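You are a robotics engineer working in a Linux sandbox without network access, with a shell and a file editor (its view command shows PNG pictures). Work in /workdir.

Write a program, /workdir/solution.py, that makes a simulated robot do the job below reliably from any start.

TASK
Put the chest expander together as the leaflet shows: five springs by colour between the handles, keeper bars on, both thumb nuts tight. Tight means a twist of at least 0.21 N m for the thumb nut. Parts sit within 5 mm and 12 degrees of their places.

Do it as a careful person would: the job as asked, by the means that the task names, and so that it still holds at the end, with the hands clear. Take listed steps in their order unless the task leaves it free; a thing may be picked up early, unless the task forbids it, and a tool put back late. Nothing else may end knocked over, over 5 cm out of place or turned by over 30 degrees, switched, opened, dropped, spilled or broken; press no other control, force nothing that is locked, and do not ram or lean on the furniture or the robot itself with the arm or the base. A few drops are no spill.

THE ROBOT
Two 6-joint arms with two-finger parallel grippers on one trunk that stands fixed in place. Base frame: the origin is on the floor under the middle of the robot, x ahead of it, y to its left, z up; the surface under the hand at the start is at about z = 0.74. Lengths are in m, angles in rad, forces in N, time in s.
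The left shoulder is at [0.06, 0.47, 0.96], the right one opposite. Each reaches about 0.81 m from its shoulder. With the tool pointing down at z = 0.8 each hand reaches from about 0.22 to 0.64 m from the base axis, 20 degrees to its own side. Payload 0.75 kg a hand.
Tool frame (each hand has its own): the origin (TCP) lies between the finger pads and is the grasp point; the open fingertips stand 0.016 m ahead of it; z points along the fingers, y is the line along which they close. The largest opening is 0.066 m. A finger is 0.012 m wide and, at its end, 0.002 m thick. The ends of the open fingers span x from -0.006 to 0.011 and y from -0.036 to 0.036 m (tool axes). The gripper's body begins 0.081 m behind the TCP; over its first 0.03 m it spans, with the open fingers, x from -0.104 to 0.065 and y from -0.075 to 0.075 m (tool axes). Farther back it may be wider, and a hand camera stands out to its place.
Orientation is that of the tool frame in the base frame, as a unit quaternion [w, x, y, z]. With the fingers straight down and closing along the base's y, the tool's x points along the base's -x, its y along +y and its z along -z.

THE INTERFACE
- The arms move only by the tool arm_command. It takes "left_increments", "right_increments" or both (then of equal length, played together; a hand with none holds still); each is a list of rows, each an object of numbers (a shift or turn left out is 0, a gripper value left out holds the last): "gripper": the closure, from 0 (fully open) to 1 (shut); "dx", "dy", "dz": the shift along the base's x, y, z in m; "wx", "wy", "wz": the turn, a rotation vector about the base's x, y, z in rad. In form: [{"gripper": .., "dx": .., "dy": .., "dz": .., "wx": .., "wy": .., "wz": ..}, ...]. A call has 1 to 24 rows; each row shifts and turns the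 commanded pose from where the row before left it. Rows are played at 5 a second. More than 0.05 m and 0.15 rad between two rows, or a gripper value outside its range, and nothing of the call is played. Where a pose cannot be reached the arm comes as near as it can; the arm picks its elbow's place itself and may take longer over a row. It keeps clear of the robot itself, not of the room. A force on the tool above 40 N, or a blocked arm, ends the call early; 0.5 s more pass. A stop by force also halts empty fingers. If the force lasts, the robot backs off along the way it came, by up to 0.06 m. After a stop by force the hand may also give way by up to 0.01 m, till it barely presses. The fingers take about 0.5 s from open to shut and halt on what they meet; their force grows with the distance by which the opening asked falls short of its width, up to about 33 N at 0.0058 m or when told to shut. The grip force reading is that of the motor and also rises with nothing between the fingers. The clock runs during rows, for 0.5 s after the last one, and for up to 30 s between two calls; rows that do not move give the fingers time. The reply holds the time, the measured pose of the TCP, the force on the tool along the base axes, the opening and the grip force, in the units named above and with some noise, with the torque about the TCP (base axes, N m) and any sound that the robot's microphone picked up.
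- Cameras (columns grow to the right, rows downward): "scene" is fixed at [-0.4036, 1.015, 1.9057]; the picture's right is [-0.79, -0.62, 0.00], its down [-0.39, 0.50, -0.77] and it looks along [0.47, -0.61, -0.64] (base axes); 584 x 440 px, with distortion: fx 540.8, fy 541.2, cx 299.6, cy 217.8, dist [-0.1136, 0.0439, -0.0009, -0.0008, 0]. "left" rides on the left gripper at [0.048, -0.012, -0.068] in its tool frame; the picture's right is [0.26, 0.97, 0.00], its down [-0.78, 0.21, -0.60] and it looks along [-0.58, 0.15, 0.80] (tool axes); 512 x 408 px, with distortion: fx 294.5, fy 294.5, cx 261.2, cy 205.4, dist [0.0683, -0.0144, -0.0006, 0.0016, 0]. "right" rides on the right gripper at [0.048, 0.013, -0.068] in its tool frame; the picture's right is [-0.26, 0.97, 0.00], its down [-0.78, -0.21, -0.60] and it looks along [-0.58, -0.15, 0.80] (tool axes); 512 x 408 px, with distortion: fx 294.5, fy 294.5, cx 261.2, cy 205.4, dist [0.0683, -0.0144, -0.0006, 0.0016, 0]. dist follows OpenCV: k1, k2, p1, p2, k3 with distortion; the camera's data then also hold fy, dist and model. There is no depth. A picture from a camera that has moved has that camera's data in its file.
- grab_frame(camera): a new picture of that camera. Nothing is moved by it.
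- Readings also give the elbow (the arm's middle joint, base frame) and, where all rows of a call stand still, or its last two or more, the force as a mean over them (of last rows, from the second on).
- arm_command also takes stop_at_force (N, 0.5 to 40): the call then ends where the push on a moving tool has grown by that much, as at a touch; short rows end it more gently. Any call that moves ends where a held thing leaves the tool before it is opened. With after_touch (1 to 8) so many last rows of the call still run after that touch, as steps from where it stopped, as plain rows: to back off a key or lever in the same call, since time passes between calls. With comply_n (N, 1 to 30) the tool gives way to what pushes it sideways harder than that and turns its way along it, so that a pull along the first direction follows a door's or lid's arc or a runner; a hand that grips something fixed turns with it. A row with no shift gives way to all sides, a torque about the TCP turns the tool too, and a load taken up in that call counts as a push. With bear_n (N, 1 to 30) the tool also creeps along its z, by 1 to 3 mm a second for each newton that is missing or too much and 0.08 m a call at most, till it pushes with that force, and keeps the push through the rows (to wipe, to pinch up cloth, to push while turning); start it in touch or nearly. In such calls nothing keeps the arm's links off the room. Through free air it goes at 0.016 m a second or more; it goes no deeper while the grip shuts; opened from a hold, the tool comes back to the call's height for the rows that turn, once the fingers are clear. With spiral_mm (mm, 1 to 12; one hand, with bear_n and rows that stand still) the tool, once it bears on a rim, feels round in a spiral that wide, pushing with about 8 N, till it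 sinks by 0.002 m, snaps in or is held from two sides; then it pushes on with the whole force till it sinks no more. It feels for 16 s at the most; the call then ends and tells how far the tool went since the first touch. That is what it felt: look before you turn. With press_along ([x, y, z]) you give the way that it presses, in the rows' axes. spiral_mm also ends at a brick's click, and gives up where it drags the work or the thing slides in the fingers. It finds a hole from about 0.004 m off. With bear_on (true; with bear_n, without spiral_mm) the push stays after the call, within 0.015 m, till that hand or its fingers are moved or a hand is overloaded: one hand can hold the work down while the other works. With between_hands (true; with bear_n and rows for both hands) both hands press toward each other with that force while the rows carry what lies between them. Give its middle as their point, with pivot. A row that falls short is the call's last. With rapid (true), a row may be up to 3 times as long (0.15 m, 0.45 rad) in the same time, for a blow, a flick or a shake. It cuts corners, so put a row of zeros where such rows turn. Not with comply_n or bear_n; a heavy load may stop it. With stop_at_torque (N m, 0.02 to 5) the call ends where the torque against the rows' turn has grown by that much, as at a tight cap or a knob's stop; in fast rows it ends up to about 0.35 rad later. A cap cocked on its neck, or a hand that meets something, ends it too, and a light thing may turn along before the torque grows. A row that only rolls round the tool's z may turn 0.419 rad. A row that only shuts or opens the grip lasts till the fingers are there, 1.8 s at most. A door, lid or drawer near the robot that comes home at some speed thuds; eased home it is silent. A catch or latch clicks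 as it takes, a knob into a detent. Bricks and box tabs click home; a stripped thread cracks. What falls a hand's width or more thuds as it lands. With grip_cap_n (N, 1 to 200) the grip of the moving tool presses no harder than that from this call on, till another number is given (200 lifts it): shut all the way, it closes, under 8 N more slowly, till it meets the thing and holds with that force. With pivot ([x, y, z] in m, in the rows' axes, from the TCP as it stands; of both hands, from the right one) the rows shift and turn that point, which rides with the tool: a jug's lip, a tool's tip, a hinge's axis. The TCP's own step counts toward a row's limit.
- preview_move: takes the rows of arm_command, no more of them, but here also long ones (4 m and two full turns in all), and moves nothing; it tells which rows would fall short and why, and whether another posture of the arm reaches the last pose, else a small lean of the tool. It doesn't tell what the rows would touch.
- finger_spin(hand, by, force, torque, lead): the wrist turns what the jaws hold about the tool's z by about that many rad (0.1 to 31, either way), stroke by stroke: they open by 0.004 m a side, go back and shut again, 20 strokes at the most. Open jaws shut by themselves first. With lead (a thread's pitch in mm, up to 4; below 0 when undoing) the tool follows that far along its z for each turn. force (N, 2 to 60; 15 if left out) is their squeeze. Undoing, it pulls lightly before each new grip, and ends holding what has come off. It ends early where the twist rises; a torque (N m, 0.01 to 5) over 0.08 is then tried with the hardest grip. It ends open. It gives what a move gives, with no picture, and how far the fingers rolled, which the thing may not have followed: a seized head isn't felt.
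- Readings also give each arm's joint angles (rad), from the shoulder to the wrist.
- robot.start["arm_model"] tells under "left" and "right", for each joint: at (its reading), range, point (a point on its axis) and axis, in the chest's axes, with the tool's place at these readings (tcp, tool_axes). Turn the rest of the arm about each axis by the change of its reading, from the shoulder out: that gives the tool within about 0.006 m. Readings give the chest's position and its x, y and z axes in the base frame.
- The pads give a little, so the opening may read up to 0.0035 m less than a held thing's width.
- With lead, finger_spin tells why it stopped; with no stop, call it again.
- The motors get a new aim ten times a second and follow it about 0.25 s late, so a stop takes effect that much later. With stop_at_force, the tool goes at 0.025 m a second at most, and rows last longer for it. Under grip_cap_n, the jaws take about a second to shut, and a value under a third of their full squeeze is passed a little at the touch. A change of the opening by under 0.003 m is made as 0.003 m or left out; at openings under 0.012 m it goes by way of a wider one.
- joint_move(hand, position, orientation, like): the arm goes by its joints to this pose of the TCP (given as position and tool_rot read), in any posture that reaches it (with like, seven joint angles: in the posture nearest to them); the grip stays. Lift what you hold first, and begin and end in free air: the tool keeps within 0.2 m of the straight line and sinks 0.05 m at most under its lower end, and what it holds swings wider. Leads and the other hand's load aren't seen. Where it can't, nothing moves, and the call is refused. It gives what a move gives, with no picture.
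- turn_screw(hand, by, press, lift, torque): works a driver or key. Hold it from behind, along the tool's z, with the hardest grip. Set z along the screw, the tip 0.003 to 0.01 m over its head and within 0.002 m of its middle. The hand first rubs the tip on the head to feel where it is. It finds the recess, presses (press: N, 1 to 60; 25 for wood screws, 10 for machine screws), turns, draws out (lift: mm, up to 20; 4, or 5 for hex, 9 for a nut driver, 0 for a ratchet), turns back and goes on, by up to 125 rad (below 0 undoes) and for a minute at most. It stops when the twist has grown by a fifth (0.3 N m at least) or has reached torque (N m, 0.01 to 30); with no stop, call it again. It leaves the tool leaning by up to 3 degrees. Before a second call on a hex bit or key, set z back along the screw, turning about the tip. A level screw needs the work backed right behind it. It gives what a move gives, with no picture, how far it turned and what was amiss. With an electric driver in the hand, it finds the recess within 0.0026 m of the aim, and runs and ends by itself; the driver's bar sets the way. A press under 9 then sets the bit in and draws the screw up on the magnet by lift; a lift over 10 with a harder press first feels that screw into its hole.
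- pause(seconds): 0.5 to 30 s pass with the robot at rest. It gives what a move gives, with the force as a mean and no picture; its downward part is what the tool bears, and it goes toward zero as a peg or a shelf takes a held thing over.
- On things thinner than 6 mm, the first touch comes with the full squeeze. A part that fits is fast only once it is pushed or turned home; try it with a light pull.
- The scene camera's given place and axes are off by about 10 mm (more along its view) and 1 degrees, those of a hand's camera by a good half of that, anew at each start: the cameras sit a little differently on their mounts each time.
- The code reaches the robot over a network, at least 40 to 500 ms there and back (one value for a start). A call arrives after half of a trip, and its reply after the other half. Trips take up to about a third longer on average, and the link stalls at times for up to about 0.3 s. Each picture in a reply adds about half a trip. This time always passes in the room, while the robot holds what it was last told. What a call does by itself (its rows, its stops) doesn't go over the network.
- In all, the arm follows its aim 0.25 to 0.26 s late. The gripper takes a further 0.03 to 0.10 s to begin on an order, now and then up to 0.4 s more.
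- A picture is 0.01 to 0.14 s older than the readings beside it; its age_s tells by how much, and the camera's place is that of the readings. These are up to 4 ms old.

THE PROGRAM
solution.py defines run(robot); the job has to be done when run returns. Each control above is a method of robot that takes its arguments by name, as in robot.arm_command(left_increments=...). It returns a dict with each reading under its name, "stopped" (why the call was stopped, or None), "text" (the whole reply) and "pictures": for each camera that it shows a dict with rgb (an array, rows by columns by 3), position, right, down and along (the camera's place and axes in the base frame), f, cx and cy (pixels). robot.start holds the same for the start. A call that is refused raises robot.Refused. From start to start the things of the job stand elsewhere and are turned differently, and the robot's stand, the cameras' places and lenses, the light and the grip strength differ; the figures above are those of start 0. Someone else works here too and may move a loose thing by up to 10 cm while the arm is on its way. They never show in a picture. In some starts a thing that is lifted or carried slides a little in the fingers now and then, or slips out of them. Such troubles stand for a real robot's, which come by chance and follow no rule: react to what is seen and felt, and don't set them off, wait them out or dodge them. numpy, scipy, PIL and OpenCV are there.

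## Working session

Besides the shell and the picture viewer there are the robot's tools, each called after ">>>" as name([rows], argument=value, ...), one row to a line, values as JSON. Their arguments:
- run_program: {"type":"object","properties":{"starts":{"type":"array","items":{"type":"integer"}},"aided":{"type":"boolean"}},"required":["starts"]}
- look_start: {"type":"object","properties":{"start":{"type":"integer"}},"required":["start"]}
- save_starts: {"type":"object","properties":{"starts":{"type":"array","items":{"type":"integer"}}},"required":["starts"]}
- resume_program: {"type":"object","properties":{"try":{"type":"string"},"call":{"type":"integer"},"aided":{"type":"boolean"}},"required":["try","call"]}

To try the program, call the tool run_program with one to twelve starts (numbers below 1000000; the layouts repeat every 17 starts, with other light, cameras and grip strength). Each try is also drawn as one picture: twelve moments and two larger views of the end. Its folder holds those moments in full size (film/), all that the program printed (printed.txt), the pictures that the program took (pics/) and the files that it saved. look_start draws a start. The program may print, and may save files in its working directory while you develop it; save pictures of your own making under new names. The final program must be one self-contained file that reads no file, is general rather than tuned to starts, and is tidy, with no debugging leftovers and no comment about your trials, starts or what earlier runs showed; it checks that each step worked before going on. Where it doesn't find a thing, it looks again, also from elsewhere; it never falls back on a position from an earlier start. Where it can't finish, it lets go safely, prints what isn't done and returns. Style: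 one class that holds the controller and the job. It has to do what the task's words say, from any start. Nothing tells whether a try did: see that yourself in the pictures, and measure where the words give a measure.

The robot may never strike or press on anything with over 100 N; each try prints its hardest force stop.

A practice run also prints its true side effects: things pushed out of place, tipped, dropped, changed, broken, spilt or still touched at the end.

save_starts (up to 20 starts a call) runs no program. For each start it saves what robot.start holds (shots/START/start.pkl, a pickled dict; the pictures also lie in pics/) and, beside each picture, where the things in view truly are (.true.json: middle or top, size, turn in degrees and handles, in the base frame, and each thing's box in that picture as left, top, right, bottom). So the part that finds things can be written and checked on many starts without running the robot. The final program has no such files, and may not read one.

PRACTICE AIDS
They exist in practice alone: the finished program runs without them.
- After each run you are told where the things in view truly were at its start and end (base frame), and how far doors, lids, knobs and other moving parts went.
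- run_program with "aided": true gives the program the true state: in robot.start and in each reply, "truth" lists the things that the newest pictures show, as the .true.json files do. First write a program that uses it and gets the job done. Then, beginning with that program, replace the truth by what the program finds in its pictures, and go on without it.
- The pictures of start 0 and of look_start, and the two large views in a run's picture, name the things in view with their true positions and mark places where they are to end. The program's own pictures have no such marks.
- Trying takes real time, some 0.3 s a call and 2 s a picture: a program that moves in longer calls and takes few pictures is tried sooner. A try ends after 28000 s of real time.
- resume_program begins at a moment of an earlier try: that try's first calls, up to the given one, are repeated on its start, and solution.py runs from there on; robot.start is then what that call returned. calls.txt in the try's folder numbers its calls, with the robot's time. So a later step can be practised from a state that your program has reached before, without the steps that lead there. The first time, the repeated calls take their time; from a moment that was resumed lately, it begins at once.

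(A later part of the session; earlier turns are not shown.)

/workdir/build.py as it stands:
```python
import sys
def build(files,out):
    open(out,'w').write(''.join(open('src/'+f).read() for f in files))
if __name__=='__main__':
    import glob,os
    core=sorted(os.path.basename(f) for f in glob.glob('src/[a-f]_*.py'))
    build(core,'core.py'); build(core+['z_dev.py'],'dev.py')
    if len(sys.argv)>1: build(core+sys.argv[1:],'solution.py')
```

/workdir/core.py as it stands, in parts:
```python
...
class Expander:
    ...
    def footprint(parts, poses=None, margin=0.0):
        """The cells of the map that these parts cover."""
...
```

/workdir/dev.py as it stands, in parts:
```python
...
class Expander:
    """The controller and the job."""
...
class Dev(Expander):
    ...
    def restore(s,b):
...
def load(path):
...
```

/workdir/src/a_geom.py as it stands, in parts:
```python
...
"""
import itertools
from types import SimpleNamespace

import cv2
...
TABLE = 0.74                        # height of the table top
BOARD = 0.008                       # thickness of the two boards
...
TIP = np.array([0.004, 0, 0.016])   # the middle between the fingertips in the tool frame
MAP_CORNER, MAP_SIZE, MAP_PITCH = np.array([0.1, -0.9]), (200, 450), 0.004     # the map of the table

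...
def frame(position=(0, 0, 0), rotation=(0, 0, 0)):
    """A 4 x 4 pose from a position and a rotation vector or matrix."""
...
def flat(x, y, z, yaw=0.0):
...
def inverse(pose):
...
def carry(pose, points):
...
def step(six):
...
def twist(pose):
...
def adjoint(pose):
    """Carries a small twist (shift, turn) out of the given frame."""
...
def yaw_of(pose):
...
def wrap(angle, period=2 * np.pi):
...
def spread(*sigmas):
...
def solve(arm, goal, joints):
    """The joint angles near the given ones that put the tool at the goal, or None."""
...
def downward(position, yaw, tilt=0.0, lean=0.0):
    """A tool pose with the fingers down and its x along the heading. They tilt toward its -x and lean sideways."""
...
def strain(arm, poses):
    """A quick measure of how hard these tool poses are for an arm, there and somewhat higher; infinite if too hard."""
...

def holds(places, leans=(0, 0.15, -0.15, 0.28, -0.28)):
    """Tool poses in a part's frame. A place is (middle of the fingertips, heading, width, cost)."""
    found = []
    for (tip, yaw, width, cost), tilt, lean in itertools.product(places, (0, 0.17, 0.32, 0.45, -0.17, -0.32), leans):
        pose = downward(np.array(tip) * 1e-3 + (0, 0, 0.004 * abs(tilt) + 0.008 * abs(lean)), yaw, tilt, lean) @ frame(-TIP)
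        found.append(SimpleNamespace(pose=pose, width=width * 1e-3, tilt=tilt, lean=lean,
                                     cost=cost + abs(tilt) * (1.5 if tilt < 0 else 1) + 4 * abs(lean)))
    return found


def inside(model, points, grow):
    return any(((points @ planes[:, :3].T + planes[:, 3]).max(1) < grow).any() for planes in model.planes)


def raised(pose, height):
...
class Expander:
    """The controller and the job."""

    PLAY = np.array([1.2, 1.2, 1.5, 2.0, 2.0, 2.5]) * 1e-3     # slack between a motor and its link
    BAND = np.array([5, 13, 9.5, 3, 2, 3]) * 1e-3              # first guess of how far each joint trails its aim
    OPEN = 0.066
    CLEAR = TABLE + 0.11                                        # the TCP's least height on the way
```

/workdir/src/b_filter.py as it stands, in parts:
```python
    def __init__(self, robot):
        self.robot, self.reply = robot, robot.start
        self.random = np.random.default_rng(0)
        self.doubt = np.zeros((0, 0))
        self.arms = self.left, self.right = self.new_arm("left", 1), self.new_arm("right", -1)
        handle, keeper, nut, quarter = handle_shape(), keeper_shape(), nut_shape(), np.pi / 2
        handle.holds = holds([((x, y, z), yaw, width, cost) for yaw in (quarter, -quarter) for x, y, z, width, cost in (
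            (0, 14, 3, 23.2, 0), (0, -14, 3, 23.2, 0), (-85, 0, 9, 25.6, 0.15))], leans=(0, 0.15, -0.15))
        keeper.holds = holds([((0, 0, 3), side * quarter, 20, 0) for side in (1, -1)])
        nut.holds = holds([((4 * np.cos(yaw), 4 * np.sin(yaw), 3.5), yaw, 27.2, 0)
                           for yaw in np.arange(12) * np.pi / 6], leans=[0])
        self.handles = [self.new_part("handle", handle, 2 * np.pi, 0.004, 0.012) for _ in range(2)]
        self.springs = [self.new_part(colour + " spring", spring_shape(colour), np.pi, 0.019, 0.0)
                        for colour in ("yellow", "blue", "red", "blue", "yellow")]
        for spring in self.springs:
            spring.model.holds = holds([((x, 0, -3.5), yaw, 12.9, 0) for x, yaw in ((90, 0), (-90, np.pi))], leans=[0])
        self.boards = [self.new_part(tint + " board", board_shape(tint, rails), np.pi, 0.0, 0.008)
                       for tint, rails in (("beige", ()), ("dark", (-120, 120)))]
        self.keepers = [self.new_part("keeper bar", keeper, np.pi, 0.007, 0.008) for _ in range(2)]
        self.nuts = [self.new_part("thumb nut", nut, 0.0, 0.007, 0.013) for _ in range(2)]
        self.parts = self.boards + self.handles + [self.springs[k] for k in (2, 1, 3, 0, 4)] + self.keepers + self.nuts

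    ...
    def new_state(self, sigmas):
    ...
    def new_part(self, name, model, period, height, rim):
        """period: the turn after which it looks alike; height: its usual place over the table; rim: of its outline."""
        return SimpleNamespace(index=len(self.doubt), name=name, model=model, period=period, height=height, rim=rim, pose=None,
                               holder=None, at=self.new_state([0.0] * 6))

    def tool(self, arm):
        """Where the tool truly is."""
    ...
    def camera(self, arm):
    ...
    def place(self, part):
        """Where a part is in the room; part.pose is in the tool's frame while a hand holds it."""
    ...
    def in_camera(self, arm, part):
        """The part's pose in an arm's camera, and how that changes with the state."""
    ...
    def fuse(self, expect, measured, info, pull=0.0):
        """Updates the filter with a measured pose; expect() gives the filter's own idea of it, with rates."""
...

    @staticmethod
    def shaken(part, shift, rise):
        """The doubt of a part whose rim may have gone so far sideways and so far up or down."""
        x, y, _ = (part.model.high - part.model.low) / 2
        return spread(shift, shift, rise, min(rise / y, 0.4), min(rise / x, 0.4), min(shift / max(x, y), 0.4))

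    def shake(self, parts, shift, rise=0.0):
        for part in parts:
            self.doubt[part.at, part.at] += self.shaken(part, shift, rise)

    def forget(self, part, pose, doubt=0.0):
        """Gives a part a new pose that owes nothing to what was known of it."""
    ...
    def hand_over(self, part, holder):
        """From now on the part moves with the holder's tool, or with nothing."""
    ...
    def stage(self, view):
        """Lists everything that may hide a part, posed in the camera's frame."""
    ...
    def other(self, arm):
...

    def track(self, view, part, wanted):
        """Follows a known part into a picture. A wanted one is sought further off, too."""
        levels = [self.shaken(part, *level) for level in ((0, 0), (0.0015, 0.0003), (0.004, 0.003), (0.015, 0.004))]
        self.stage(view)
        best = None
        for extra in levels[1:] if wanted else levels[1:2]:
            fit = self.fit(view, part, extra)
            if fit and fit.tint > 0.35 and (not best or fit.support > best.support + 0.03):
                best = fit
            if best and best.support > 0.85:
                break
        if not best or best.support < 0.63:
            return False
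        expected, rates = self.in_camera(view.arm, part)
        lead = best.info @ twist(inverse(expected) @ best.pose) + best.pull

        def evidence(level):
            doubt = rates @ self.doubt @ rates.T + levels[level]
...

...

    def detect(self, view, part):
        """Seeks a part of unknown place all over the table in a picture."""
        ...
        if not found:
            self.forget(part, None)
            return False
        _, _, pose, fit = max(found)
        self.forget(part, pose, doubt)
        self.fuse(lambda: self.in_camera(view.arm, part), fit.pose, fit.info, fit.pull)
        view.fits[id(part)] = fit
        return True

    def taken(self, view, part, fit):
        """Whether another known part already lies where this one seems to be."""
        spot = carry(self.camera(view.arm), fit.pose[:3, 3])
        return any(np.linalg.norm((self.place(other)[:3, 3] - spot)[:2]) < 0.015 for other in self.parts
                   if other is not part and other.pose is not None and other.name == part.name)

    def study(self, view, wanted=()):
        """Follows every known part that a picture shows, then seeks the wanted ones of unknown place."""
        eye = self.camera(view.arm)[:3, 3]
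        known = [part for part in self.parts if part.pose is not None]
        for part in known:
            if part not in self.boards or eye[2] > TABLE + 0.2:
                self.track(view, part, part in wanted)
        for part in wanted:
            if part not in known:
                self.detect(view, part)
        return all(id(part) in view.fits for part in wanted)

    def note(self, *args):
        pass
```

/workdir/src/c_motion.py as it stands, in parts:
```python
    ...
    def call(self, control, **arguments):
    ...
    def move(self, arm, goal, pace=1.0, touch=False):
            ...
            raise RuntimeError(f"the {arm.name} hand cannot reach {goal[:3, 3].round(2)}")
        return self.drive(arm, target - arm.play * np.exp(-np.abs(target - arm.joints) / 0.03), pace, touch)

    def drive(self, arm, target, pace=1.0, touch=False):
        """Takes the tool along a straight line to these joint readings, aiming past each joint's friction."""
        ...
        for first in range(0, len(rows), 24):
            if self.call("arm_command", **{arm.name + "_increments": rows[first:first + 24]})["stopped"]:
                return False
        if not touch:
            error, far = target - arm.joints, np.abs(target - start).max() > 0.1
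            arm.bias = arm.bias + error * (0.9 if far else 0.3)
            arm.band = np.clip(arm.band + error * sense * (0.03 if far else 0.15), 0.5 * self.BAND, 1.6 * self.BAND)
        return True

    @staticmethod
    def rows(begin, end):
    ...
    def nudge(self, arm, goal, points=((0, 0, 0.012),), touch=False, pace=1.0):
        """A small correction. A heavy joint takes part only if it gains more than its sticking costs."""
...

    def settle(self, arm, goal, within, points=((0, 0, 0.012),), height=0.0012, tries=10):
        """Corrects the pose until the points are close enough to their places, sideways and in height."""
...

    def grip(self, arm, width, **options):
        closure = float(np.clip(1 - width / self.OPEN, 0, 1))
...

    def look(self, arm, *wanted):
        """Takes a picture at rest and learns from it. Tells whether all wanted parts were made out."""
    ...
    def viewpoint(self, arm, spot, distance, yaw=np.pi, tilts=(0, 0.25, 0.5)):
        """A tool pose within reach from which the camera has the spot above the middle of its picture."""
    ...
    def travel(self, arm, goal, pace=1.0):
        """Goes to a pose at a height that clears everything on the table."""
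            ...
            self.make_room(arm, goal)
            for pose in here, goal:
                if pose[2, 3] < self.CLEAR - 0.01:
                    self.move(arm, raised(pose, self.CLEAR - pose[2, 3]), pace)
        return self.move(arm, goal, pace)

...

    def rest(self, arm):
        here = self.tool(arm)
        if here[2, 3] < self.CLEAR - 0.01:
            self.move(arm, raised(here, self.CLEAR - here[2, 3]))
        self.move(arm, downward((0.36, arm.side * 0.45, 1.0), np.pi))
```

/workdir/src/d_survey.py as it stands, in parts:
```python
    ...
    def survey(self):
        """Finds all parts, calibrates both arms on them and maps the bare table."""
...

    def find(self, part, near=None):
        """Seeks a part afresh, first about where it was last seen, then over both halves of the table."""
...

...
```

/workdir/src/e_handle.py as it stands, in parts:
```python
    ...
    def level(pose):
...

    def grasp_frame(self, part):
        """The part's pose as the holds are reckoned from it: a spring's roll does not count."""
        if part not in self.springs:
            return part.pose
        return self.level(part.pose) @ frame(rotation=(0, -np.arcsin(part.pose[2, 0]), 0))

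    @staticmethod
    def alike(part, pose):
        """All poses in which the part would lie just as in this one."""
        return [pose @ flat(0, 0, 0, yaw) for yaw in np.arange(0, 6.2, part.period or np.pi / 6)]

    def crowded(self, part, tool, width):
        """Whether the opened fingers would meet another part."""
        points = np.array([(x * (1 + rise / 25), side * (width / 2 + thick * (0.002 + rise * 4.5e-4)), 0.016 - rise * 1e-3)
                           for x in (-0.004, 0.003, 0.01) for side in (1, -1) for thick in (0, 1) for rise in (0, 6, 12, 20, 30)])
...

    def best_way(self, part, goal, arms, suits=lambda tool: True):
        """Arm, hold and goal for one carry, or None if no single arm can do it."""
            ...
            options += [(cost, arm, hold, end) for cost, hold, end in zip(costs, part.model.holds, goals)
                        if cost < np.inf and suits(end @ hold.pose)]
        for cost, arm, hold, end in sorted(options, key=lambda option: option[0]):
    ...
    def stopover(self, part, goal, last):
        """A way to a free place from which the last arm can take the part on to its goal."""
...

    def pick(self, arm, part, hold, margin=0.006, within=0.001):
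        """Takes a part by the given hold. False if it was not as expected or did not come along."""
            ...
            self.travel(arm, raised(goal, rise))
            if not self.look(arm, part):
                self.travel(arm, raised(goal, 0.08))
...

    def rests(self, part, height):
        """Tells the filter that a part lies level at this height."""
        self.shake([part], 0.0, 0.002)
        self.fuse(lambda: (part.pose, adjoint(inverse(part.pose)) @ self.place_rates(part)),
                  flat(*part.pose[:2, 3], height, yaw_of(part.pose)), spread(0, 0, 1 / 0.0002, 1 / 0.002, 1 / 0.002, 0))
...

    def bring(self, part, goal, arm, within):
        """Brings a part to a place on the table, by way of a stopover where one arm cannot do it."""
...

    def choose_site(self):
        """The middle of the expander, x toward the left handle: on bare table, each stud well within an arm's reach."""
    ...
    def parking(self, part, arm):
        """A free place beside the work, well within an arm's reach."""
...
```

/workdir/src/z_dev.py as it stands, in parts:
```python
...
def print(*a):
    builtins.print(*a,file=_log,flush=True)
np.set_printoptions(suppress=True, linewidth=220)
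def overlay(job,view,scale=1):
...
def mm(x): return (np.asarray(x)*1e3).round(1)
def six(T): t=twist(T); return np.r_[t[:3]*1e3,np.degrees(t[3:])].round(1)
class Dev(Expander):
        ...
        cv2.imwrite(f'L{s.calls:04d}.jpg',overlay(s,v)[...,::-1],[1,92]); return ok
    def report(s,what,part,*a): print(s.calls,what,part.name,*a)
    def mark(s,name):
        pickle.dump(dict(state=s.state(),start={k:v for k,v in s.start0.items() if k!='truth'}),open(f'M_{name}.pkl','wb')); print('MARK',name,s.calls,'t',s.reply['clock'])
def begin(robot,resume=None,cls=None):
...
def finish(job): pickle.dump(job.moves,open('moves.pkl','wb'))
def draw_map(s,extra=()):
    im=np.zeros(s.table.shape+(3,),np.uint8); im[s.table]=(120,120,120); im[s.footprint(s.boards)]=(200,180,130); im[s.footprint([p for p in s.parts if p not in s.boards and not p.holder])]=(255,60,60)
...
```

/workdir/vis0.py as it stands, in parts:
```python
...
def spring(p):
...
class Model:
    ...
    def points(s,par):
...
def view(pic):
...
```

```bash
cd /workdir && python3 - <<'EOF'
p='src/b_filter.py'; s=open(p).read()
old=s[s.index('    def track(self'):s.index('    def detect(self')]
new='''    def unrest(self, part):
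        """Four doubts for a part: it has stayed put, or has moved a little, somewhat or much."""
        if part.holder:
            return [self.slid(part, amount) for amount in (0, 0.5, 1.5, 5)]
        return [self.shaken(part, *level) for level in ((0, 0), (0.0015, 0.0003), (0.004, 0.003), (0.015, 0.004))]

    def track(self, view, part, wanted):
        """Follows a known part into a picture. A wanted one is sought further off, too."""
        levels, best = self.unrest(part), None
        self.stage(view)
        for extra in levels[1:] if wanted else levels[1:2]:
            fit = self.fit(view, part, extra)
            if fit and fit.share > 0.6 and fit.support < 0.45:
                part.missing = True
            if fit and fit.tint > 0.35 and not self.taken(view, part, fit) and (
                    not best or fit.support > best.support + 0.05):
                best = fit
            if best and best.support > 0.8:
                break
        if not best or best.support < (0.63 if wanted else 0.72):
            return
        expected, rates = self.in_camera(view.arm, part)
        lead = best.info @ twist(inverse(expected) @ best.pose) + best.pull

        def evidence(level):
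            doubt = rates @ self.doubt @ rates.T + levels[level]
            blend = np.eye(6) + doubt @ best.info
            return lead @ np.linalg.solve(blend, doubt @ lead) / 2 - np.linalg.slogdet(blend)[1] / 2 - 3 * level

        best.level = max(range(len(levels)), key=evidence)
        if wanted or best.level < 2:
            self.doubt[part.at, part.at] += levels[best.level]
            self.accept(view, part, best)

    def accept(self, view, part, fit):
        self.fuse(lambda: self.in_camera(view.arm, part), fit.pose, fit.info, fit.pull)
        view.fits[id(part)], part.missing = fit, False

'''
s=s.replace(old,new)
s=s.replace('''            self.forget(part, None)
            return False
        _, _, pose, fit = max(found)
        self.forget(part, pose, doubt)
        self.fuse(lambda: self.in_camera(view.arm, part), fit.pose, fit.info, fit.pull)
        view.fits[id(part)] = fit
        return True
''','''            return self.forget(part, None)
        _, _, pose, fit = max(found)
        self.forget(part, pose, doubt)
        self.accept(view, part, fit)
''')
old=s[s.index('    def taken(self'):s.index('    def note(self')]
new='''    def taken(self, view, part, fit):
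        """Whether another part of the same kind already lies where this one seems to be."""
        spot = carry(self.camera(view.arm), fit.pose[:3, 3])
        return not part.holder and any(
            np.linalg.norm(other.pose[:3, 3] - spot) < 0.012 for other in self.parts
            if other is not part and other.pose is not None and not other.holder and other.rim == part.rim)

    def study(self, view, wanted=()):
        """Follows the known parts that a picture shows well, then seeks the wanted ones of unknown place."""
        eye = self.camera(view.arm)[:3, 3]
        unknown = [part for part in wanted if part.pose is None]
        for part in self.parts:
            if part.pose is not None:
                distance = np.linalg.norm(self.place(part)[:3, 3] - eye)
                if part in wanted or (eye[2] > TABLE + 0.25 if part in self.boards else distance < 0.33):
                    self.track(view, part, part in wanted)
        for part in unknown:
            self.detect(view, part)
        return all(id(part) in view.fits for part in wanted)

'''
s=s.replace(old,new)
s=s.replace('''        return SimpleNamespace(index=len(self.doubt), name=name, model=model, period=period, height=height, rim=rim, pose=None,
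                               holder=None, at=self.new_state([0.0] * 6))''','''        return SimpleNamespace(at=self.new_state([0.0] * 6), name=name, model=model, period=period, height=height,
                               rim=rim, pose=None, holder=None, missing=False)''')
s=s.replace('''    def shake(self''','''    @staticmethod
    def slid(part, amount):
        """The doubt of a held part that may have slid along the pads or turned between them."""
        lever = adjoint(inverse(part.pose) @ frame(TIP))
        sigmas = np.minimum(amount * np.array([0.001, 0.0004, 0.001, 0.03, 0.03, 0.012]), [1, 0.0005, 1, 1, 1, 0.015])
        return lever @ spread(*sigmas) @ lever.T

    def shake(self''')
s=s.replace('np.pi, 0.019, 0.0)','np.pi, 0.019, 0.001)').replace('np.pi, 0.0, 0.008)','np.pi, 0.0, BOARD)').replace('keeper, np.pi, 0.007, 0.008)','keeper, np.pi, 0.007, 0.009)')
open(p,'w').write(s)

p='src/c_motion.py'; s=open(p).read()
s=s.replace('''            if self.call("arm_command", **{arm.name + "_increments": rows[first:first + 24]})["stopped"]:
                return False
''','''            stopped = self.call("arm_command", **{arm.name + "_increments": rows[first:first + 24]})["stopped"]
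            if stopped:
                raise RuntimeError(stopped)
''').replace('''0.5 * self.BAND, 1.6 * self.BAND)
        return True
''','''0.5 * self.BAND, 1.6 * self.BAND)
''').replace('return self.drive(','self.drive(').replace('        return self.move(arm, goal, pace)','        self.move(arm, goal, pace)')
old=s[s.index('    def settle('):s.index('    def grip(')]
new='''    def settle(self, arm, goal, within, points=((0, 0, 0.012),), height=0.0015, tries=10):
        """Corrects the pose until the points are close enough to their places, or the tool proves to be held up."""
        bias, held_up = arm.bias, 0
        for _ in range(tries):
            miss = self.miss(arm, goal, points)
            if np.linalg.norm(miss[:, :2], axis=1).max() < within and abs(miss[:, 2].mean()) < height:
                return True
            held_up = held_up + 1 if miss[:, 2].mean() > height else 0
            if held_up > 3:
                break
            self.nudge(arm, goal, points)
        arm.bias = bias
        return False

'''
s=s.replace(old,new); open(p,'w').write(s)
p='src/a_geom.py'; s=open(p).read()
s=s.replace('CLEAR = TABLE + 0.11 ','CLEAR = TABLE + 0.1  '); open(p,'w').write(s)
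EOF
grep -n "rim" src/b_filter.py | head -20
```

```text
53:    def new_part(self, name, model, period, height, rim):
54:        """period: the turn after which it looks alike; height: its usual place over the table; rim: of its outline."""
56:                               rim=rim, pose=None, holder=None, missing=False)
124:        """The doubt of a part whose rim may have gone so far sideways and so far up or down."""
272:        above = prepare(*from_above(view, self.camera(view.arm), height + part.rim, corner, (440, 668), pitch))
304:            if other is not part and other.pose is not None and not other.holder and other.rim == part.rim)
```

```bash
cd /workdir && python3 - <<'EOF'
p='src/b_filter.py'; s=open(p).read()
s=s.replace('other.rim == part.rim)','other.kind == part.kind)').replace('''name=name, model=model, period=period, height=height,
                               rim=rim, pose=None''','''name=name, kind=name.split()[-1], model=model,
                               period=period, height=height, rim=rim, home=None, pose=None''').replace('np.pi, 0.019, 0.001)','np.pi, 0.019, 0.0)')
old=s[s.index('        x, y, _ = (part.model.high'):s.index('    def shake(self')]
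new='''        radius = (part.model.high - part.model.low).max() / 2
        roll = min(shift * 50, 0.4) if part.kind == "spring" else rise / radius
        return spread(shift, shift, rise, roll, rise / radius, min(shift / radius, 0.4))

    @staticmethod
    def slid(part, amount):
        """The doubt of a held part that may have slid along the pads or turned between them."""
        lever = adjoint(inverse(part.pose) @ frame(TIP))
        most = [1, 0.0005, 1, 1 if part.holder.hold.round else 0.008, 1, 0.015]
        return lever @ spread(*np.minimum(amount * np.array([0.001, 0.0004, 0.001, 0.03, 0.03, 0.012]), most)) @ lever.T

'''
s=s.replace(old,new)
old=s[s.index('        handle.holds ='):s.index('        self.handles = [')]
new='''        handle.holds = holds([((0, y, 3), yaw, 23.2, 0, False) for y in (14, -14) for yaw in (quarter, -quarter)]
                             + [((-85, 0, 9), yaw, 25.6, 0.15, True) for yaw in (quarter, -quarter)], (0, 0.15, -0.15))
        keeper.holds = holds([((0, 0, 3), yaw, 20, 0, False) for yaw in (quarter, -quarter)], (0, 0.15, -0.15, 0.28, -0.28))
        nut.holds = holds([((4 * np.cos(yaw), 4 * np.sin(yaw), 3.5), yaw, 27.2, 0, False)
                           for yaw in np.arange(12) * np.pi / 6])
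'''
s=s.replace(old,new).replace('holds([((x, 0, -3.5), yaw, 12.9, 0) for x, yaw in ((90, 0), (-90, np.pi))], leans=[0])','holds([((x, 0, -3.5), yaw, 12.9, 0, True) for x, yaw in ((90, 0), (-90, np.pi))])')
open(p,'w').write(s)
p='src/a_geom.py'; s=open(p).read()
old=s[s.index('def holds('):s.index('def inside(')]
new='''def holds(places, leans=(0,)):
    """Tool poses in a part's frame. A place is (middle of the fingertips, heading, width, cost, is it round)."""
    found = []
    for place, tilt, lean in itertools.product(places, (0, 0.17, 0.32, 0.45, -0.17, -0.32), leans):
        tip, yaw, width, cost, is_round = place
        tip = np.array(tip) * 1e-3 + (0, 0, 0.004 * abs(tilt) + 0.008 * abs(lean))
        found.append(SimpleNamespace(pose=downward(tip, yaw, tilt, lean) @ frame(-TIP), width=width * 1e-3,
                                     tilt=tilt, lean=lean, round=is_round,
                                     cost=cost + abs(tilt) * (1.5 if tilt < 0 else 1) + 4 * abs(lean)))
    return found


'''
s=s.replace(old,new); open(p,'w').write(s)

p='src/d_survey.py'; s=open(p).read()
old=s[s.index('    def find(self'):s.index('    @staticmethod\n    def footprint')]
new='''    def find(self, part):
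        """Seeks a part, first about where it was last seen, then over both halves of the table."""
        spots = [] if part.pose is None else [np.r_[part.pose[:2, 3], TABLE]] * 2
        middle = (self.boards[0].pose[:3, 3] + self.boards[1].pose[:3, 3]) / 2
        side = -1 if part in self.springs else 1
        spots += [middle + (x, half * y, 0) for half in (side, -side) for y in (0.33, 0.13, 0.48) for x in (-0.07, 0.08)]
        for k, spot in enumerate(spots):
            arm = min(self.arms, key=lambda arm: self.distance(arm, spot[:2]))
            pose = self.viewpoint(arm, spot, 0.3, np.pi + (0.35 if k % 2 else -0.35))
            if pose is None:
                continue
            self.travel(arm, pose)
            if part.pose is None or self.look(arm, part) is False:
                self.forget(part, None)
                self.look(arm, part)
            if part.pose is not None:
                return
        raise RuntimeError(f"a {part.name} is not to be seen")

'''
s=s.replace(old,new).replace('self.look(arm, part) is False','not self.look(arm, part)'); open(p,'w').write(s)

p='src/e_handle.py'; s=open(p).read()
old=s[s.index('    def grasp_frame'):s.index('    @staticmethod\n    def alike')]
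new='''    def grasp_frame(self, part):
        """The part's pose as the holds are reckoned from it: a spring's roll and a doubtful slant do not count."""
        if part in self.springs:
            along = part.pose[:3, 0]
            across = np.cross((0, 0, -1 if part.holder else 1), along)
            across /= np.linalg.norm(across)
            return frame(part.pose[:3, 3], np.c_[along, across, np.cross(along, across)])
        return self.level(part.pose) if not part.holder and part.pose[2, 2] > 0.998 else part.pose

    def carrying(self, arm, goal, rise=0.0):
        """The tool pose that has the held part so far above the goal."""
        return raised(goal, rise) @ inverse(self.grasp_frame(arm.part))

'''
s=s.replace(old,new)
s=s.replace('suits=lambda tool: True','suits=lambda hold, end: True').replace('suits(end @ hold.pose)]','suits(hold, end)]')
old=s[s.index('    def pick(self'):s.index('    def rests(self')]
new='''    def grasp(self, part, way, margin=0.006):
        """Shuts the fingers on a part, after a look from above and another from close by."""
        arm, hold = way.arm, way.hold
        goal = self.grasp_frame(part) @ hold.pose
        for rise in (0.08, 0.022):
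            self.travel(arm, raised(goal, rise))
            if not self.look(arm, part):
                part.missing = True
                raise RuntimeError("it is not where it was")
            before, goal = goal, self.grasp_frame(part) @ hold.pose
            if np.abs(twist(inverse(before) @ goal) / ([0.012] * 3 + [0.12] * 3)).max() > 1:
                raise RuntimeError("it has been moved")
        self.grip(arm, hold.width + 2 * margin)
        self.settle(arm, raised(goal, 0.018), 0.0015, height=0.003)
        self.move(arm, raised(goal, 0.003))
        self.settle(arm, goal, 0.001, height=0.001, tries=5)
        self.shake([part], 0.0005)
        if np.linalg.norm(self.miss(arm, goal)) > 0.0035:
            raise RuntimeError("the fingers do not get to it")
        self.grip(arm, 0.0)
        self.report("gripped", part, mm(arm.width), six(inverse(goal) @ self.tool(arm)))
        if not -0.005 < arm.width - hold.width < 0.003:
            self.grip(arm, hold.width + 2 * margin)
            raise RuntimeError("the fingers missed it")
        # The shut fingers have centred the part and squared it to their faces.
        tips = self.tool(arm) @ frame(TIP)
        off = twist(inverse(tips) @ self.grasp_frame(part) @ hold.pose @ frame(TIP))
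        off *= (0, 1, 0, 0, 0, part.period > 0)
        off[3] = 0 if hold.round else -np.arcsin((inverse(tips) @ part.pose)[1, 2]) * -1
        self.forget(part, frame(TIP) @ step(-off) @ inverse(tips) @ part.pose)
        part.holder, arm.part, arm.hold = arm, part, hold
        self.doubt[part.at, part.at] += self.slid(part, 1.0)

    def pick(self, part, way):
        if part.pose[2, 3] < TABLE + BOARD + 0.003:
            part.home = self.level(part.pose)
        self.grasp(part, way)
        self.move(way.arm, raised(self.tool(way.arm), 0.035), pace=0.4)

    def check_hold(self, arm, *others):
        """Checks by the opening and by a picture that the part is in the hand, and learns how it sits there."""
        part = arm.part
        if arm.width < arm.hold.width - 0.006:
            raise RuntimeError("it has slipped out")
        self.look(arm, part, *others)
        self.report("held", part, mm(arm.width), six(part.pose @ arm.hold.pose))
        return id(part) in self.view.fits

    def let_go(self, arm, margin=0.004):
        """Opens a little, rises clear, and only then opens wide."""
        part, arm.part = arm.part, None
        self.hand_over(part, None)
        self.shake([part], 0.0008, 0.002)
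        self.grip(arm, arm.hold.width + 2 * margin)
        self.move(arm, raised(self.tool(arm), 0.03), pace=0.4)
        self.grip(arm, self.OPEN)
        self.move(arm, raised(self.tool(arm), 0.04))

    def lay(self, arm, goal, within=0.002, watched=False):
        """Lays the held part down; goal() tells where. The other hand's camera may help."""
        part = arm.part
        if np.linalg.norm(self.miss(arm, self.carrying(arm, goal()))[0, :2]) > 0.02:
            self.travel(arm, self.carrying(arm, goal(), 0.04), pace=0.7)
            self.check_hold(arm)
            self.move(arm, self.carrying(arm, goal(), 0.007), pace=0.5)
        else:
            self.move(arm, raised(self.tool(arm), 0.004), pace=0.5)
            self.check_hold(arm)
        if watched:
            self.look(self.other(arm), *self.handles)
        corners = carry(part.pose, np.array([part.model.low, part.model.high]) * (1, 1, 0))
        self.settle(arm, self.carrying(arm, goal(), 0.0025), within, corners, 0.001)
        self.report("laid", part, six(inverse(goal()) @ self.place(part)), self.reply[arm.name + "_contact_force"])
        self.let_go(arm)
        self.rests(part, goal()[2, 3])
        part.missing = not self.look(arm, part)
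        self.report("lies", part, six(inverse(goal()) @ self.place(part)))

'''
s=s.replace(old,new).replace("off[3] = 0 if hold.round else -np.arcsin((inverse(tips) @ part.pose)[1, 2]) * -1","off[3] = 0 if hold.round else np.arcsin((inverse(tips) @ part.pose)[1, 2])")
s=s.replace('''        self.shake([part], 0.0, 0.002)
        self.fuse(lambda: (part.pose''','''        self.fuse(lambda: (part.pose''')
old=s[s.index('    def bring(self'):s.index('    def choose_site')]
new='''    def bring(self, part, goal, arm, within=0.002, watched=False):
        """One carry toward a place on the table: to the place itself, or else to a stopover on the way there."""
        near = self.off(part, goal()) < 0.018
        way = self.best_way(part, goal(), [arm], lambda hold, end: not near or np.trace(inverse(end) @ part.pose) > 3)
        if way and way.cost < 1:
            turned = inverse(goal()) @ way.goal
            if watched:
                self.watch(self.other(arm))
            (self.grasp if near else self.pick)(part, way)
            self.lay(arm, lambda: goal() @ turned, within, watched)
        else:
            way = self.stopover(part, goal(), arm)
            self.report("stopover", part, way.arm.name, six(way.goal), way.hold.tilt, way.hold.lean)
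            self.pick(part, way)
            self.lay(way.arm, lambda: way.goal)

'''
s=s.replace(old,new); open(p,'w').write(s)
EOF
cat > src/f_job.py <<'EOF'

    # ---------------------------------------------------------------------------- the assembly

    def handle_of(self, arm):
        return self.handles[arm is self.right]

    def watch(self, arm):
        """Points an arm's camera along the springs, from beyond the pegs of its handle."""
        handle = self.handle_of(arm)
        pose = self.viewpoint(arm, carry(handle.pose, (0, 0, 0.02)), 0.2, yaw_of(handle.pose) + np.pi, (0.4, 0.25))
        if pose is None:
            raise RuntimeError("the handle is out of reach")
        if np.abs(twist(inverse(pose) @ self.tool(arm)) / ([0.015] * 3 + [0.1] * 3)).max() > 1:
            self.travel(arm, pose)

    def facing(self):
        """The second handle's place."""
        return self.level(self.handles[0].pose) @ flat(0.24, 0, 0, np.pi)

    def pegs(self, spring):
        """Where the spring's eyes belong: right, then left."""
        y = 0.028 * (self.springs.index(spring) - 2)
        return np.array([carry(self.handles[k].pose, (0, side * y, 0.01125)) for k, side in ((1, -1), (0, 1))])

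    def mismatch(self):
        """How far the pegs are from a spring's length apart; sideways counts half."""
        spans = [abs(np.linalg.norm(np.diff(self.pegs(spring), axis=0)) - 0.24) for spring in self.springs]
        return max(*spans, np.linalg.norm((self.handles[1].pose - self.facing())[:3, 3]) / 2,
                   0.02 * abs(wrap(yaw_of(self.handles[1].pose) - yaw_of(self.facing()))))

    def seat(self, part):
        """The part's pose in the finished expander."""
        if part in self.springs:
            right, left = self.pegs(part)
            return flat(*(left + right) / 2, np.arctan2(*(left - right)[1::-1]))
        lot, height = (self.keepers, 0.0125) if part in self.keepers else (self.nuts, 0.0215)
        return self.level(self.handles[lot.index(part)].pose) @ flat(0, 0, height)

    def is_seated(self, part):
        if part in self.springs:
            eyes = carry(part.pose, EYES)
            return min(np.linalg.norm(order - self.pegs(part), axis=1).max() for order in (eyes, eyes[::-1])) < 0.005
        return self.off(part, self.seat(part)) < 0.004

    def way_to_seat(self, part, arm):
        """The way for an arm to take a part straight to its seat: nuts held upright, springs by their right end."""
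        seat = self.seat(part)

        def suits(hold, end):
            if part in self.springs:
                return (inverse(seat) @ end @ hold.pose)[0, 3] < 0
            return not hold.lean and (part in self.keepers or not hold.tilt)

        return self.best_way(part, seat, [arm], suits)

    def park(self, part, arm):
        spot = self.parking(part, arm)
        self.bring(part, lambda: spot, arm)

    def mate(self, part, arm, marks, entry, depth):
        """Picks a part and lowers it over its pegs, which it meets at the entry's height over its seat, to that depth."""
        way, other = self.way_to_seat(part, arm), self.other(arm)
        if way is None:
            raise RuntimeError("it is out of reach")
        turned = inverse(self.seat(part)) @ way.goal
        self.pick(part, way)
        self.watch(other)

        def goal(rise):
            return self.carrying(arm, self.seat(part) @ turned, rise)

        def gaps():
            return carry(self.place(part), marks) - carry(self.seat(part) @ turned, marks)

        def observe(what):
            seen = self.check_hold(arm, self.handle_of(arm))
            self.look(other, part, self.handle_of(other if part in self.springs else arm))
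            self.report(what, part, mm(gaps()).ravel(), six(part.pose @ arm.hold.pose))
            if not seen and id(part) not in self.view.fits:
                raise RuntimeError("it cannot be made out in the hand")
            if abs(self.tool(arm)[2, 2]) < 0.85 or abs(part.pose[1, 2]) > 0.35:
                raise RuntimeError("it sits askew in the hand")
            if part in self.springs and abs(np.linalg.norm(np.diff(self.pegs(part), axis=0)) - 0.24) > 0.003:
                raise RuntimeError("the handles have shifted")

        self.travel(arm, goal(entry + 0.02), pace=0.6)
        for _ in range(4):
            observe("over")
            self.move(arm, goal(entry + 0.007), pace=0.5)
            for _ in range(3):
                self.settle(arm, goal(entry + 0.003), 0.0007, carry(part.pose, marks))
                observe("hover")
                if np.linalg.norm(gaps()[:, :2], axis=1).max() < 0.0015:
                    break
            self.settle(arm, goal(entry + 0.003), 0.0006, carry(part.pose, marks), 0.002)
            stuck = 0
            while gaps()[:, 2].mean() > depth + 0.003 and stuck < 4:
                height = gaps()[:, 2].mean()
                self.nudge(arm, goal(max(depth, height - 0.011)), carry(part.pose, marks), touch=True, pace=0.25)
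                stuck += gaps()[:, 2].mean() > height - 0.003
                self.report("lowered", part, mm(gaps()).ravel(), self.reply[arm.name + "_contact_force"])
            self.doubt[part.at, part.at] += self.slid(part, 0.5)
            observe("down")
            if np.linalg.norm(gaps()[:, :2], axis=1).max() < 0.004 and gaps()[:, 2].max() < depth + 0.005:
                return
            self.move(arm, raised(self.tool(arm), entry + 0.012 - gaps()[:, 2].min()), pace=0.4)
        raise RuntimeError("it does not go on")

    def put_on(self, part, arm, marks, entry):
        self.mate(part, arm, marks, entry, 0.0015)
        self.let_go(arm)
        part.missing = not self.look(arm, part, *self.handles)
        self.report("sits", part, six(inverse(self.seat(part)) @ part.pose), self.is_seated(part), mm(self.mismatch()))

    def put_spring(self, spring):
        self.put_on(spring, self.right, EYES, 0.023 if spring is self.springs[2] else 0.012)

    # --------------------------------------------------------------------------------- the job

    def steps(self):
        """The steps that are not done, as names and actions, in the leaflet's order."""
        first, second = self.handles
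        start = self.site @ flat(0.12, 0, 0, np.pi)
        barred = any(self.is_seated(keeper) for keeper in self.keepers)
        loose = [] if barred else [k for k in (2, 1, 3, 0, 4) if not self.is_seated(self.springs[k])]
        if len(loose) == 5 and self.off(first, start) > 0.015:
            yield "the first handle", partial(self.bring, first, lambda: start, self.left)
        if loose and self.mismatch() > (0.0017 if len(loose) == 5 else 0.0024):
            yield "the second handle", partial(self.bring, second, self.facing, self.right, 0.0007, True)
        for arm, *parts in zip(self.arms, self.keepers, self.nuts):
            for part in parts:
                if not self.is_seated(part) and not self.way_to_seat(part, arm):
                    yield f"fetching the {arm.name} {part.name}", partial(self.park, part, arm)
        for k in loose:
            yield f"spring {k + 1} ({self.springs[k].name})", partial(self.put_spring, self.springs[k])
        for arm, keeper in zip(self.arms, self.keepers):
            if not self.is_seated(keeper):
                yield f"the {arm.name} keeper bar", partial(self.put_on, keeper, arm, HOLES, 0.0205)

    def recover(self):
        """Brings both hands up empty and finds whatever has gone missing."""
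        for arm in self.arms:
            self.rise(arm)
            part = arm.part
            if part and arm.width < arm.hold.width - 0.006:
                self.hand_over(part, None)
                arm.part, part.missing = None, True
            elif part:
                home = self.slot() if part in self.springs else part.home
                home = min(self.alike(part, home), key=lambda pose: strain(arm, self.carrying(arm, pose)))
                self.lay(arm, lambda: home)
            if arm.width < self.OPEN - 0.004:
                self.grip(arm, self.OPEN)
        for part in self.parts:
            if part.pose is None or part.missing:
                self.find(part)

    def slot(self):
        """A free place on the rails of the spring board."""
        slots = [self.boards[1].pose @ flat(0, 0.042 * k, 0.01925) for k in range(-2, 3)]
        others = np.array([spring.pose[:3, 3] for spring in self.springs if spring.pose is not None and not spring.holder])
        return max(slots, key=lambda slot: np.linalg.norm(others - slot[:3, 3], axis=1).min())

    def report(self, *args):
        pass


EOF
python3 - <<'EOF'
p='/workdir/src/a_geom.py'; s=open(p).read()
s=s.replace('import itertools\n','import itertools\nfrom functools import partial\n').replace('MAP_CORNER, MAP_SIZE','EYES = np.array([(-0.12, 0, 0), (0.12, 0, 0)])          # of a spring\nHOLES = np.array([(0, -0.03, 0), (0, 0.03, 0)])         # points that steer a keeper bar\nMAP_CORNER, MAP_SIZE',1)
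open(p,'w').write(s)
p='/workdir/src/c_motion.py'; s=open(p).read()
s=s.replace('''    def rest(self, arm):
        here = self.tool(arm)
        if here[2, 3] < self.CLEAR - 0.01:
            self.move(arm, raised(here, self.CLEAR - here[2, 3]))
''','''    def rise(self, arm):
        here = self.tool(arm)
        if here[2, 3] < self.CLEAR - 0.01:
            self.move(arm, raised(here, self.CLEAR - here[2, 3]), pace=0.5)

    def rest(self, arm):
        self.rise(arm)
''').replace('''            for pose in here, goal:
                if pose[2, 3] < self.CLEAR - 0.01:
                    self.move(arm, raised(pose, self.CLEAR - pose[2, 3]), pace)
''','''            self.rise(arm)
            if goal[2, 3] < self.CLEAR - 0.01:
                self.move(arm, raised(goal, self.CLEAR - goal[2, 3]), pace)
''')
open(p,'w').write(s)
p='/workdir/src/z_dev.py'; s=open(p).read()
s=s[:s.rindex('def draw_map')]
s=s.replace("def report(s,what,part,*a): print(s.calls,what,part.name,*a)","def report(s,what,part,*a): print(s.calls,what,part.name,*a)\n    def lap(s): return f\"t {s.reply['clock']:.0f} wall {time.time()-T0:.0f}\"").replace("np.set_printoptions","T0=time.time()\nnp.set_printoptions",1)
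s+='''
def loop(s,until=None,troubles=2):
    n=0
    while True:
        if any(p.missing for p in s.parts): print('MISSING',[p.name for p in s.parts if p.missing]); s.recover()
        name,action=next(s.steps(),(None,None))
        if name is None or (until and until in name): return
        n+=1; print('STEP',name,s.lap()); s.mark(str(s.calls))
        if n>30: return
        try: action()
        except RuntimeError as e:
            print('TROUBLE',name,e); troubles-=1
            if troubles<0: return
            s.recover()
def setup(s):
    s.survey()
    s.site=s.choose_site(); print('site',six(s.site))
    s.handles.sort(key=lambda h:h.pose[1,3])
    for lot in (s.keepers,s.nuts): lot.sort(key=lambda p:-s.distance(s.right,p.pose[:2,3]))
    cv2.imwrite('map.png',draw_map(s)[...,::-1]); s.mark('survey')
'''
open(p,'w').write(s)
EOF
cat > src/x4.py <<'EOF'
def run(robot):
    s=begin(robot); s.keep=True
    try:
        setup(s); loop(s,troubles=1); s.mark('end')
    except Exception: traceback.print_exc()
    finish(s)
EOF
python3 build.py z_dev.py x4.py; python3 -m pyflakes solution.py 2>&1 | head; sed -n '/def crowded/,/def best_way/p' src/e_handle.py | head -5
```

```text
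python3.13: No module named pyflakes
    def crowded(self, part, tool, width):
        """Whether the opened fingers would meet another part."""
        points = np.array([(x * (1 + rise / 25), side * (width / 2 + thick * (0.002 + rise * 4.5e-4)), 0.016 - rise * 1e-3)
                           for x in (-0.004, 0.003, 0.01) for side in (1, -1) for thick in (0, 1) for rise in (0, 6, 12, 20, 30)])
        return any(inside(other.model, carry(inverse(other.pose) @ tool, points), 5e-4) for other in self.parts
```

```bash
cd /workdir && cat > dry.py <<'EOF'
import sys,json,io
from dev import *
import dev
class Dry(Dev):
    keep=False; verbose=False
    def call(s,control,**a):
        s.calls+=1
        for arm in s.arms:
            rows=a.get(arm.name+'_increments')
            if rows:
                if 'gripper' in rows[-1]:
                    w=s.OPEN*(1-rows[-1]['gripper']); arm.width=w if w>0.001 else s.next_width
                else: arm.joints=s.target
        s.reply=dict(s.reply,stopped=None); return s.reply
    def drive(s,arm,target,*a,**k):
        s.target=target; Expander.drive(s,arm,target,*a,**k); s.trace(arm)
    def trace(s,arm): s.maxroll=max(getattr(s,'maxroll',0),abs(arm.joints[5])); s.minelb=min(getattr(s,'minelb',9),arm.joints[2])
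    def grasp(s,part,way,*a): s.next_width=way.hold.width; print('    grasp',way.arm.name,part.name,'tilt',way.hold.tilt,'lean',way.hold.lean,'round',way.hold.round,'cost %.2f'%way.cost,six(part.pose)[[0,1,5]],'->',six(way.goal)[[0,1,5]]); super().grasp(part,way,*a)
    def look(s,arm,*w):
        s.calls+=2; s.looks+=1; s.view=SimpleNamespace(fits={id(p):1 for p in w})
        for p in w: p.missing=False
        return True
    def report(s,*a):
        if s.verbose: super().report(*a)
    def mark(s,n): pass
def make(path):
    d=pickle.load(open(path,'rb')); old=Dev(SimpleNamespace(start=d['start'])); old.restore(d['state'])
    s=Dry(SimpleNamespace(start=d['start'])); s.table=old.table
    for p,q in zip(s.parts,old.parts): p.pose=s.level(q.pose); p.pose[2,3]=TABLE+(0 if q.pose[2,3]<TABLE+0.004 else 0.01925 if p.kind=='spring' else 0.008)
    for a,b in zip(s.arms,old.arms): a.offsets,a.shift,a.mount,a.joints,a.aim=b.offsets,b.shift,b.mount,b.joints,b.joints
    s.survey=lambda:None
    return s
if __name__=='__main__':
  for path in sys.argv[1:]:
    print('=====',path); s=make(path); t=time.time()
    try:
        setup(s); cv2.imwrite('tmp/map_'+path.split('/')[1]+'.png',draw_map(s)[...,::-1]); loop(s)
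    except Exception: traceback.print_exc()
    print('calls',s.calls,'looks',s.looks,'roll',s.maxroll,'elbow',s.minelb,'cpu',time.time()-t)
EOF
OMP_NUM_THREADS=1 python3 dry.py runs/010_start0/M_survey.pkl; rm -f map.png
```

```text
===== runs/010_start0/M_survey.pkl
site [372. -60. 740.   0.   0.  90.]Traceback (most recent call last):
  File "/workdir/dry.py", line 37, in <module>
    setup(s); cv2.imwrite('tmp/map_'+path.split('/')[1]+'.png',draw_map(s)[...,::-1]); loop(s)
    ~~~~~^^^
  File "/workdir/dev.py", line 1467, in setup
    cv2.imwrite('map.png',draw_map(s)[...,::-1]); s.mark('survey')
                          ^^^^^^^^
NameError: name 'draw_map' is not defined
Traceback (most recent call last):
  File "/workdir/dry.py", line 39, in <module>
    print('calls',s.calls,'looks',s.looks,'roll',s.maxroll,'elbow',s.minelb,'cpu',time.time()-t)
                                                 ^^^^^^^^^
AttributeError: 'Dry' object has no attribute 'maxroll'
```

```bash
cd /workdir && cat >> src/z_dev.py <<'EOF'
def draw_map(s,extra=()):
    im=np.zeros(s.table.shape+(3,),np.uint8); im[s.table]=(120,120,120); im[s.footprint(s.boards)]=(200,180,130); im[s.footprint([p for p in s.parts if p not in s.boards and not p.holder])]=(255,60,60)
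    for e in extra: im[e]=(60,200,255)
    for a in s.arms: cv2.circle(im,tuple(np.rint((a.points[1][:2]-MAP_CORNER)/MAP_PITCH).astype(int)),int(0.595/MAP_PITCH),(0,255,0),1)
    return im.transpose(1,0,2)[::-1,::-1]
EOF
grep -n "^def \|^class " src/z_dev.py; python3 build.py z_dev.py x4.py;  OMP_NUM_THREADS=1 python3 dry.py runs/010_start0/M_survey.pkl; rm -f map.png
```

```text
5:def print(*a):
9:def overlay(job,view,scale=1):
17:def mm(x): return (np.asarray(x)*1e3).round(1)
18:def six(T): t=twist(T); return np.r_[t[:3]*1e3,np.degrees(t[3:])].round(1)
19:class Dev(Expander):
52:def begin(robot,resume=None,cls=None):
60:def finish(job): pickle.dump(job.moves,open('moves.pkl','wb'))
62:def loop(s,until=None,troubles=2):
75:def setup(s):
81:def draw_map(s,extra=()):
===== runs/010_start0/M_survey.pkl
site [372. -60. 740.   0.   0.  90.]
STEP the first handle t 0 wall 2
    grasp left handle tilt 0 lean 0 round True cost 0.28 [499.2  37.9 -93.9] -> [372.  60. -90.]
STEP the second handle t 0 wall 2
    grasp left handle tilt 0 lean 0 round False cost 0.05 [445.3 297.1  82.8] -> [372.   0.  90.]
STEP the second handle t 0 wall 2
    grasp right handle tilt 0 lean 0 round False cost 0.08 [371.7  -0.4  90.1] -> [ 371.8 -179.9   90.1]
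STEP fetching the right keeper bar t 0 wall 2
    grasp left keeper bar tilt 0.17 lean 0 round False cost 0.21 [548.1 282.9 176.7] -> [308. -52. 180.]
STEP fetching the right thumb nut t 0 wall 2
    grasp left thumb nut tilt 0 lean 0 round False cost 0.01 [392.6 364.8   3.7] -> [356.   0. -30.]
STEP spring 3 (red spring) t 0 wall 2
    grasp right red spring tilt 0 lean 0 round True cost 0.01 [ 467.1 -501.2  172.9] -> [371.4 -60.1 -90. ]
STEP spring 2 (blue spring) t 0 wall 3
    grasp right blue spring tilt 0 lean 0 round True cost 0.01 [ 472.3 -459.4  172.8] -> [343.4 -60.2 -90. ]
STEP fetching the right thumb nut t 0 wall 3
TROUBLE fetching the right thumb nut a thumb nut is out of reach
STEP fetching the right thumb nut t 0 wall 7
TROUBLE fetching the right thumb nut a thumb nut is out of reach
STEP fetching the right thumb nut t 0 wall 11
TROUBLE fetching the right thumb nut a thumb nut is out of reach
calls 208 looks 39 roll 1.4223620727839545 elbow 0.8538101973529277 cpu 14.185616254806519
```

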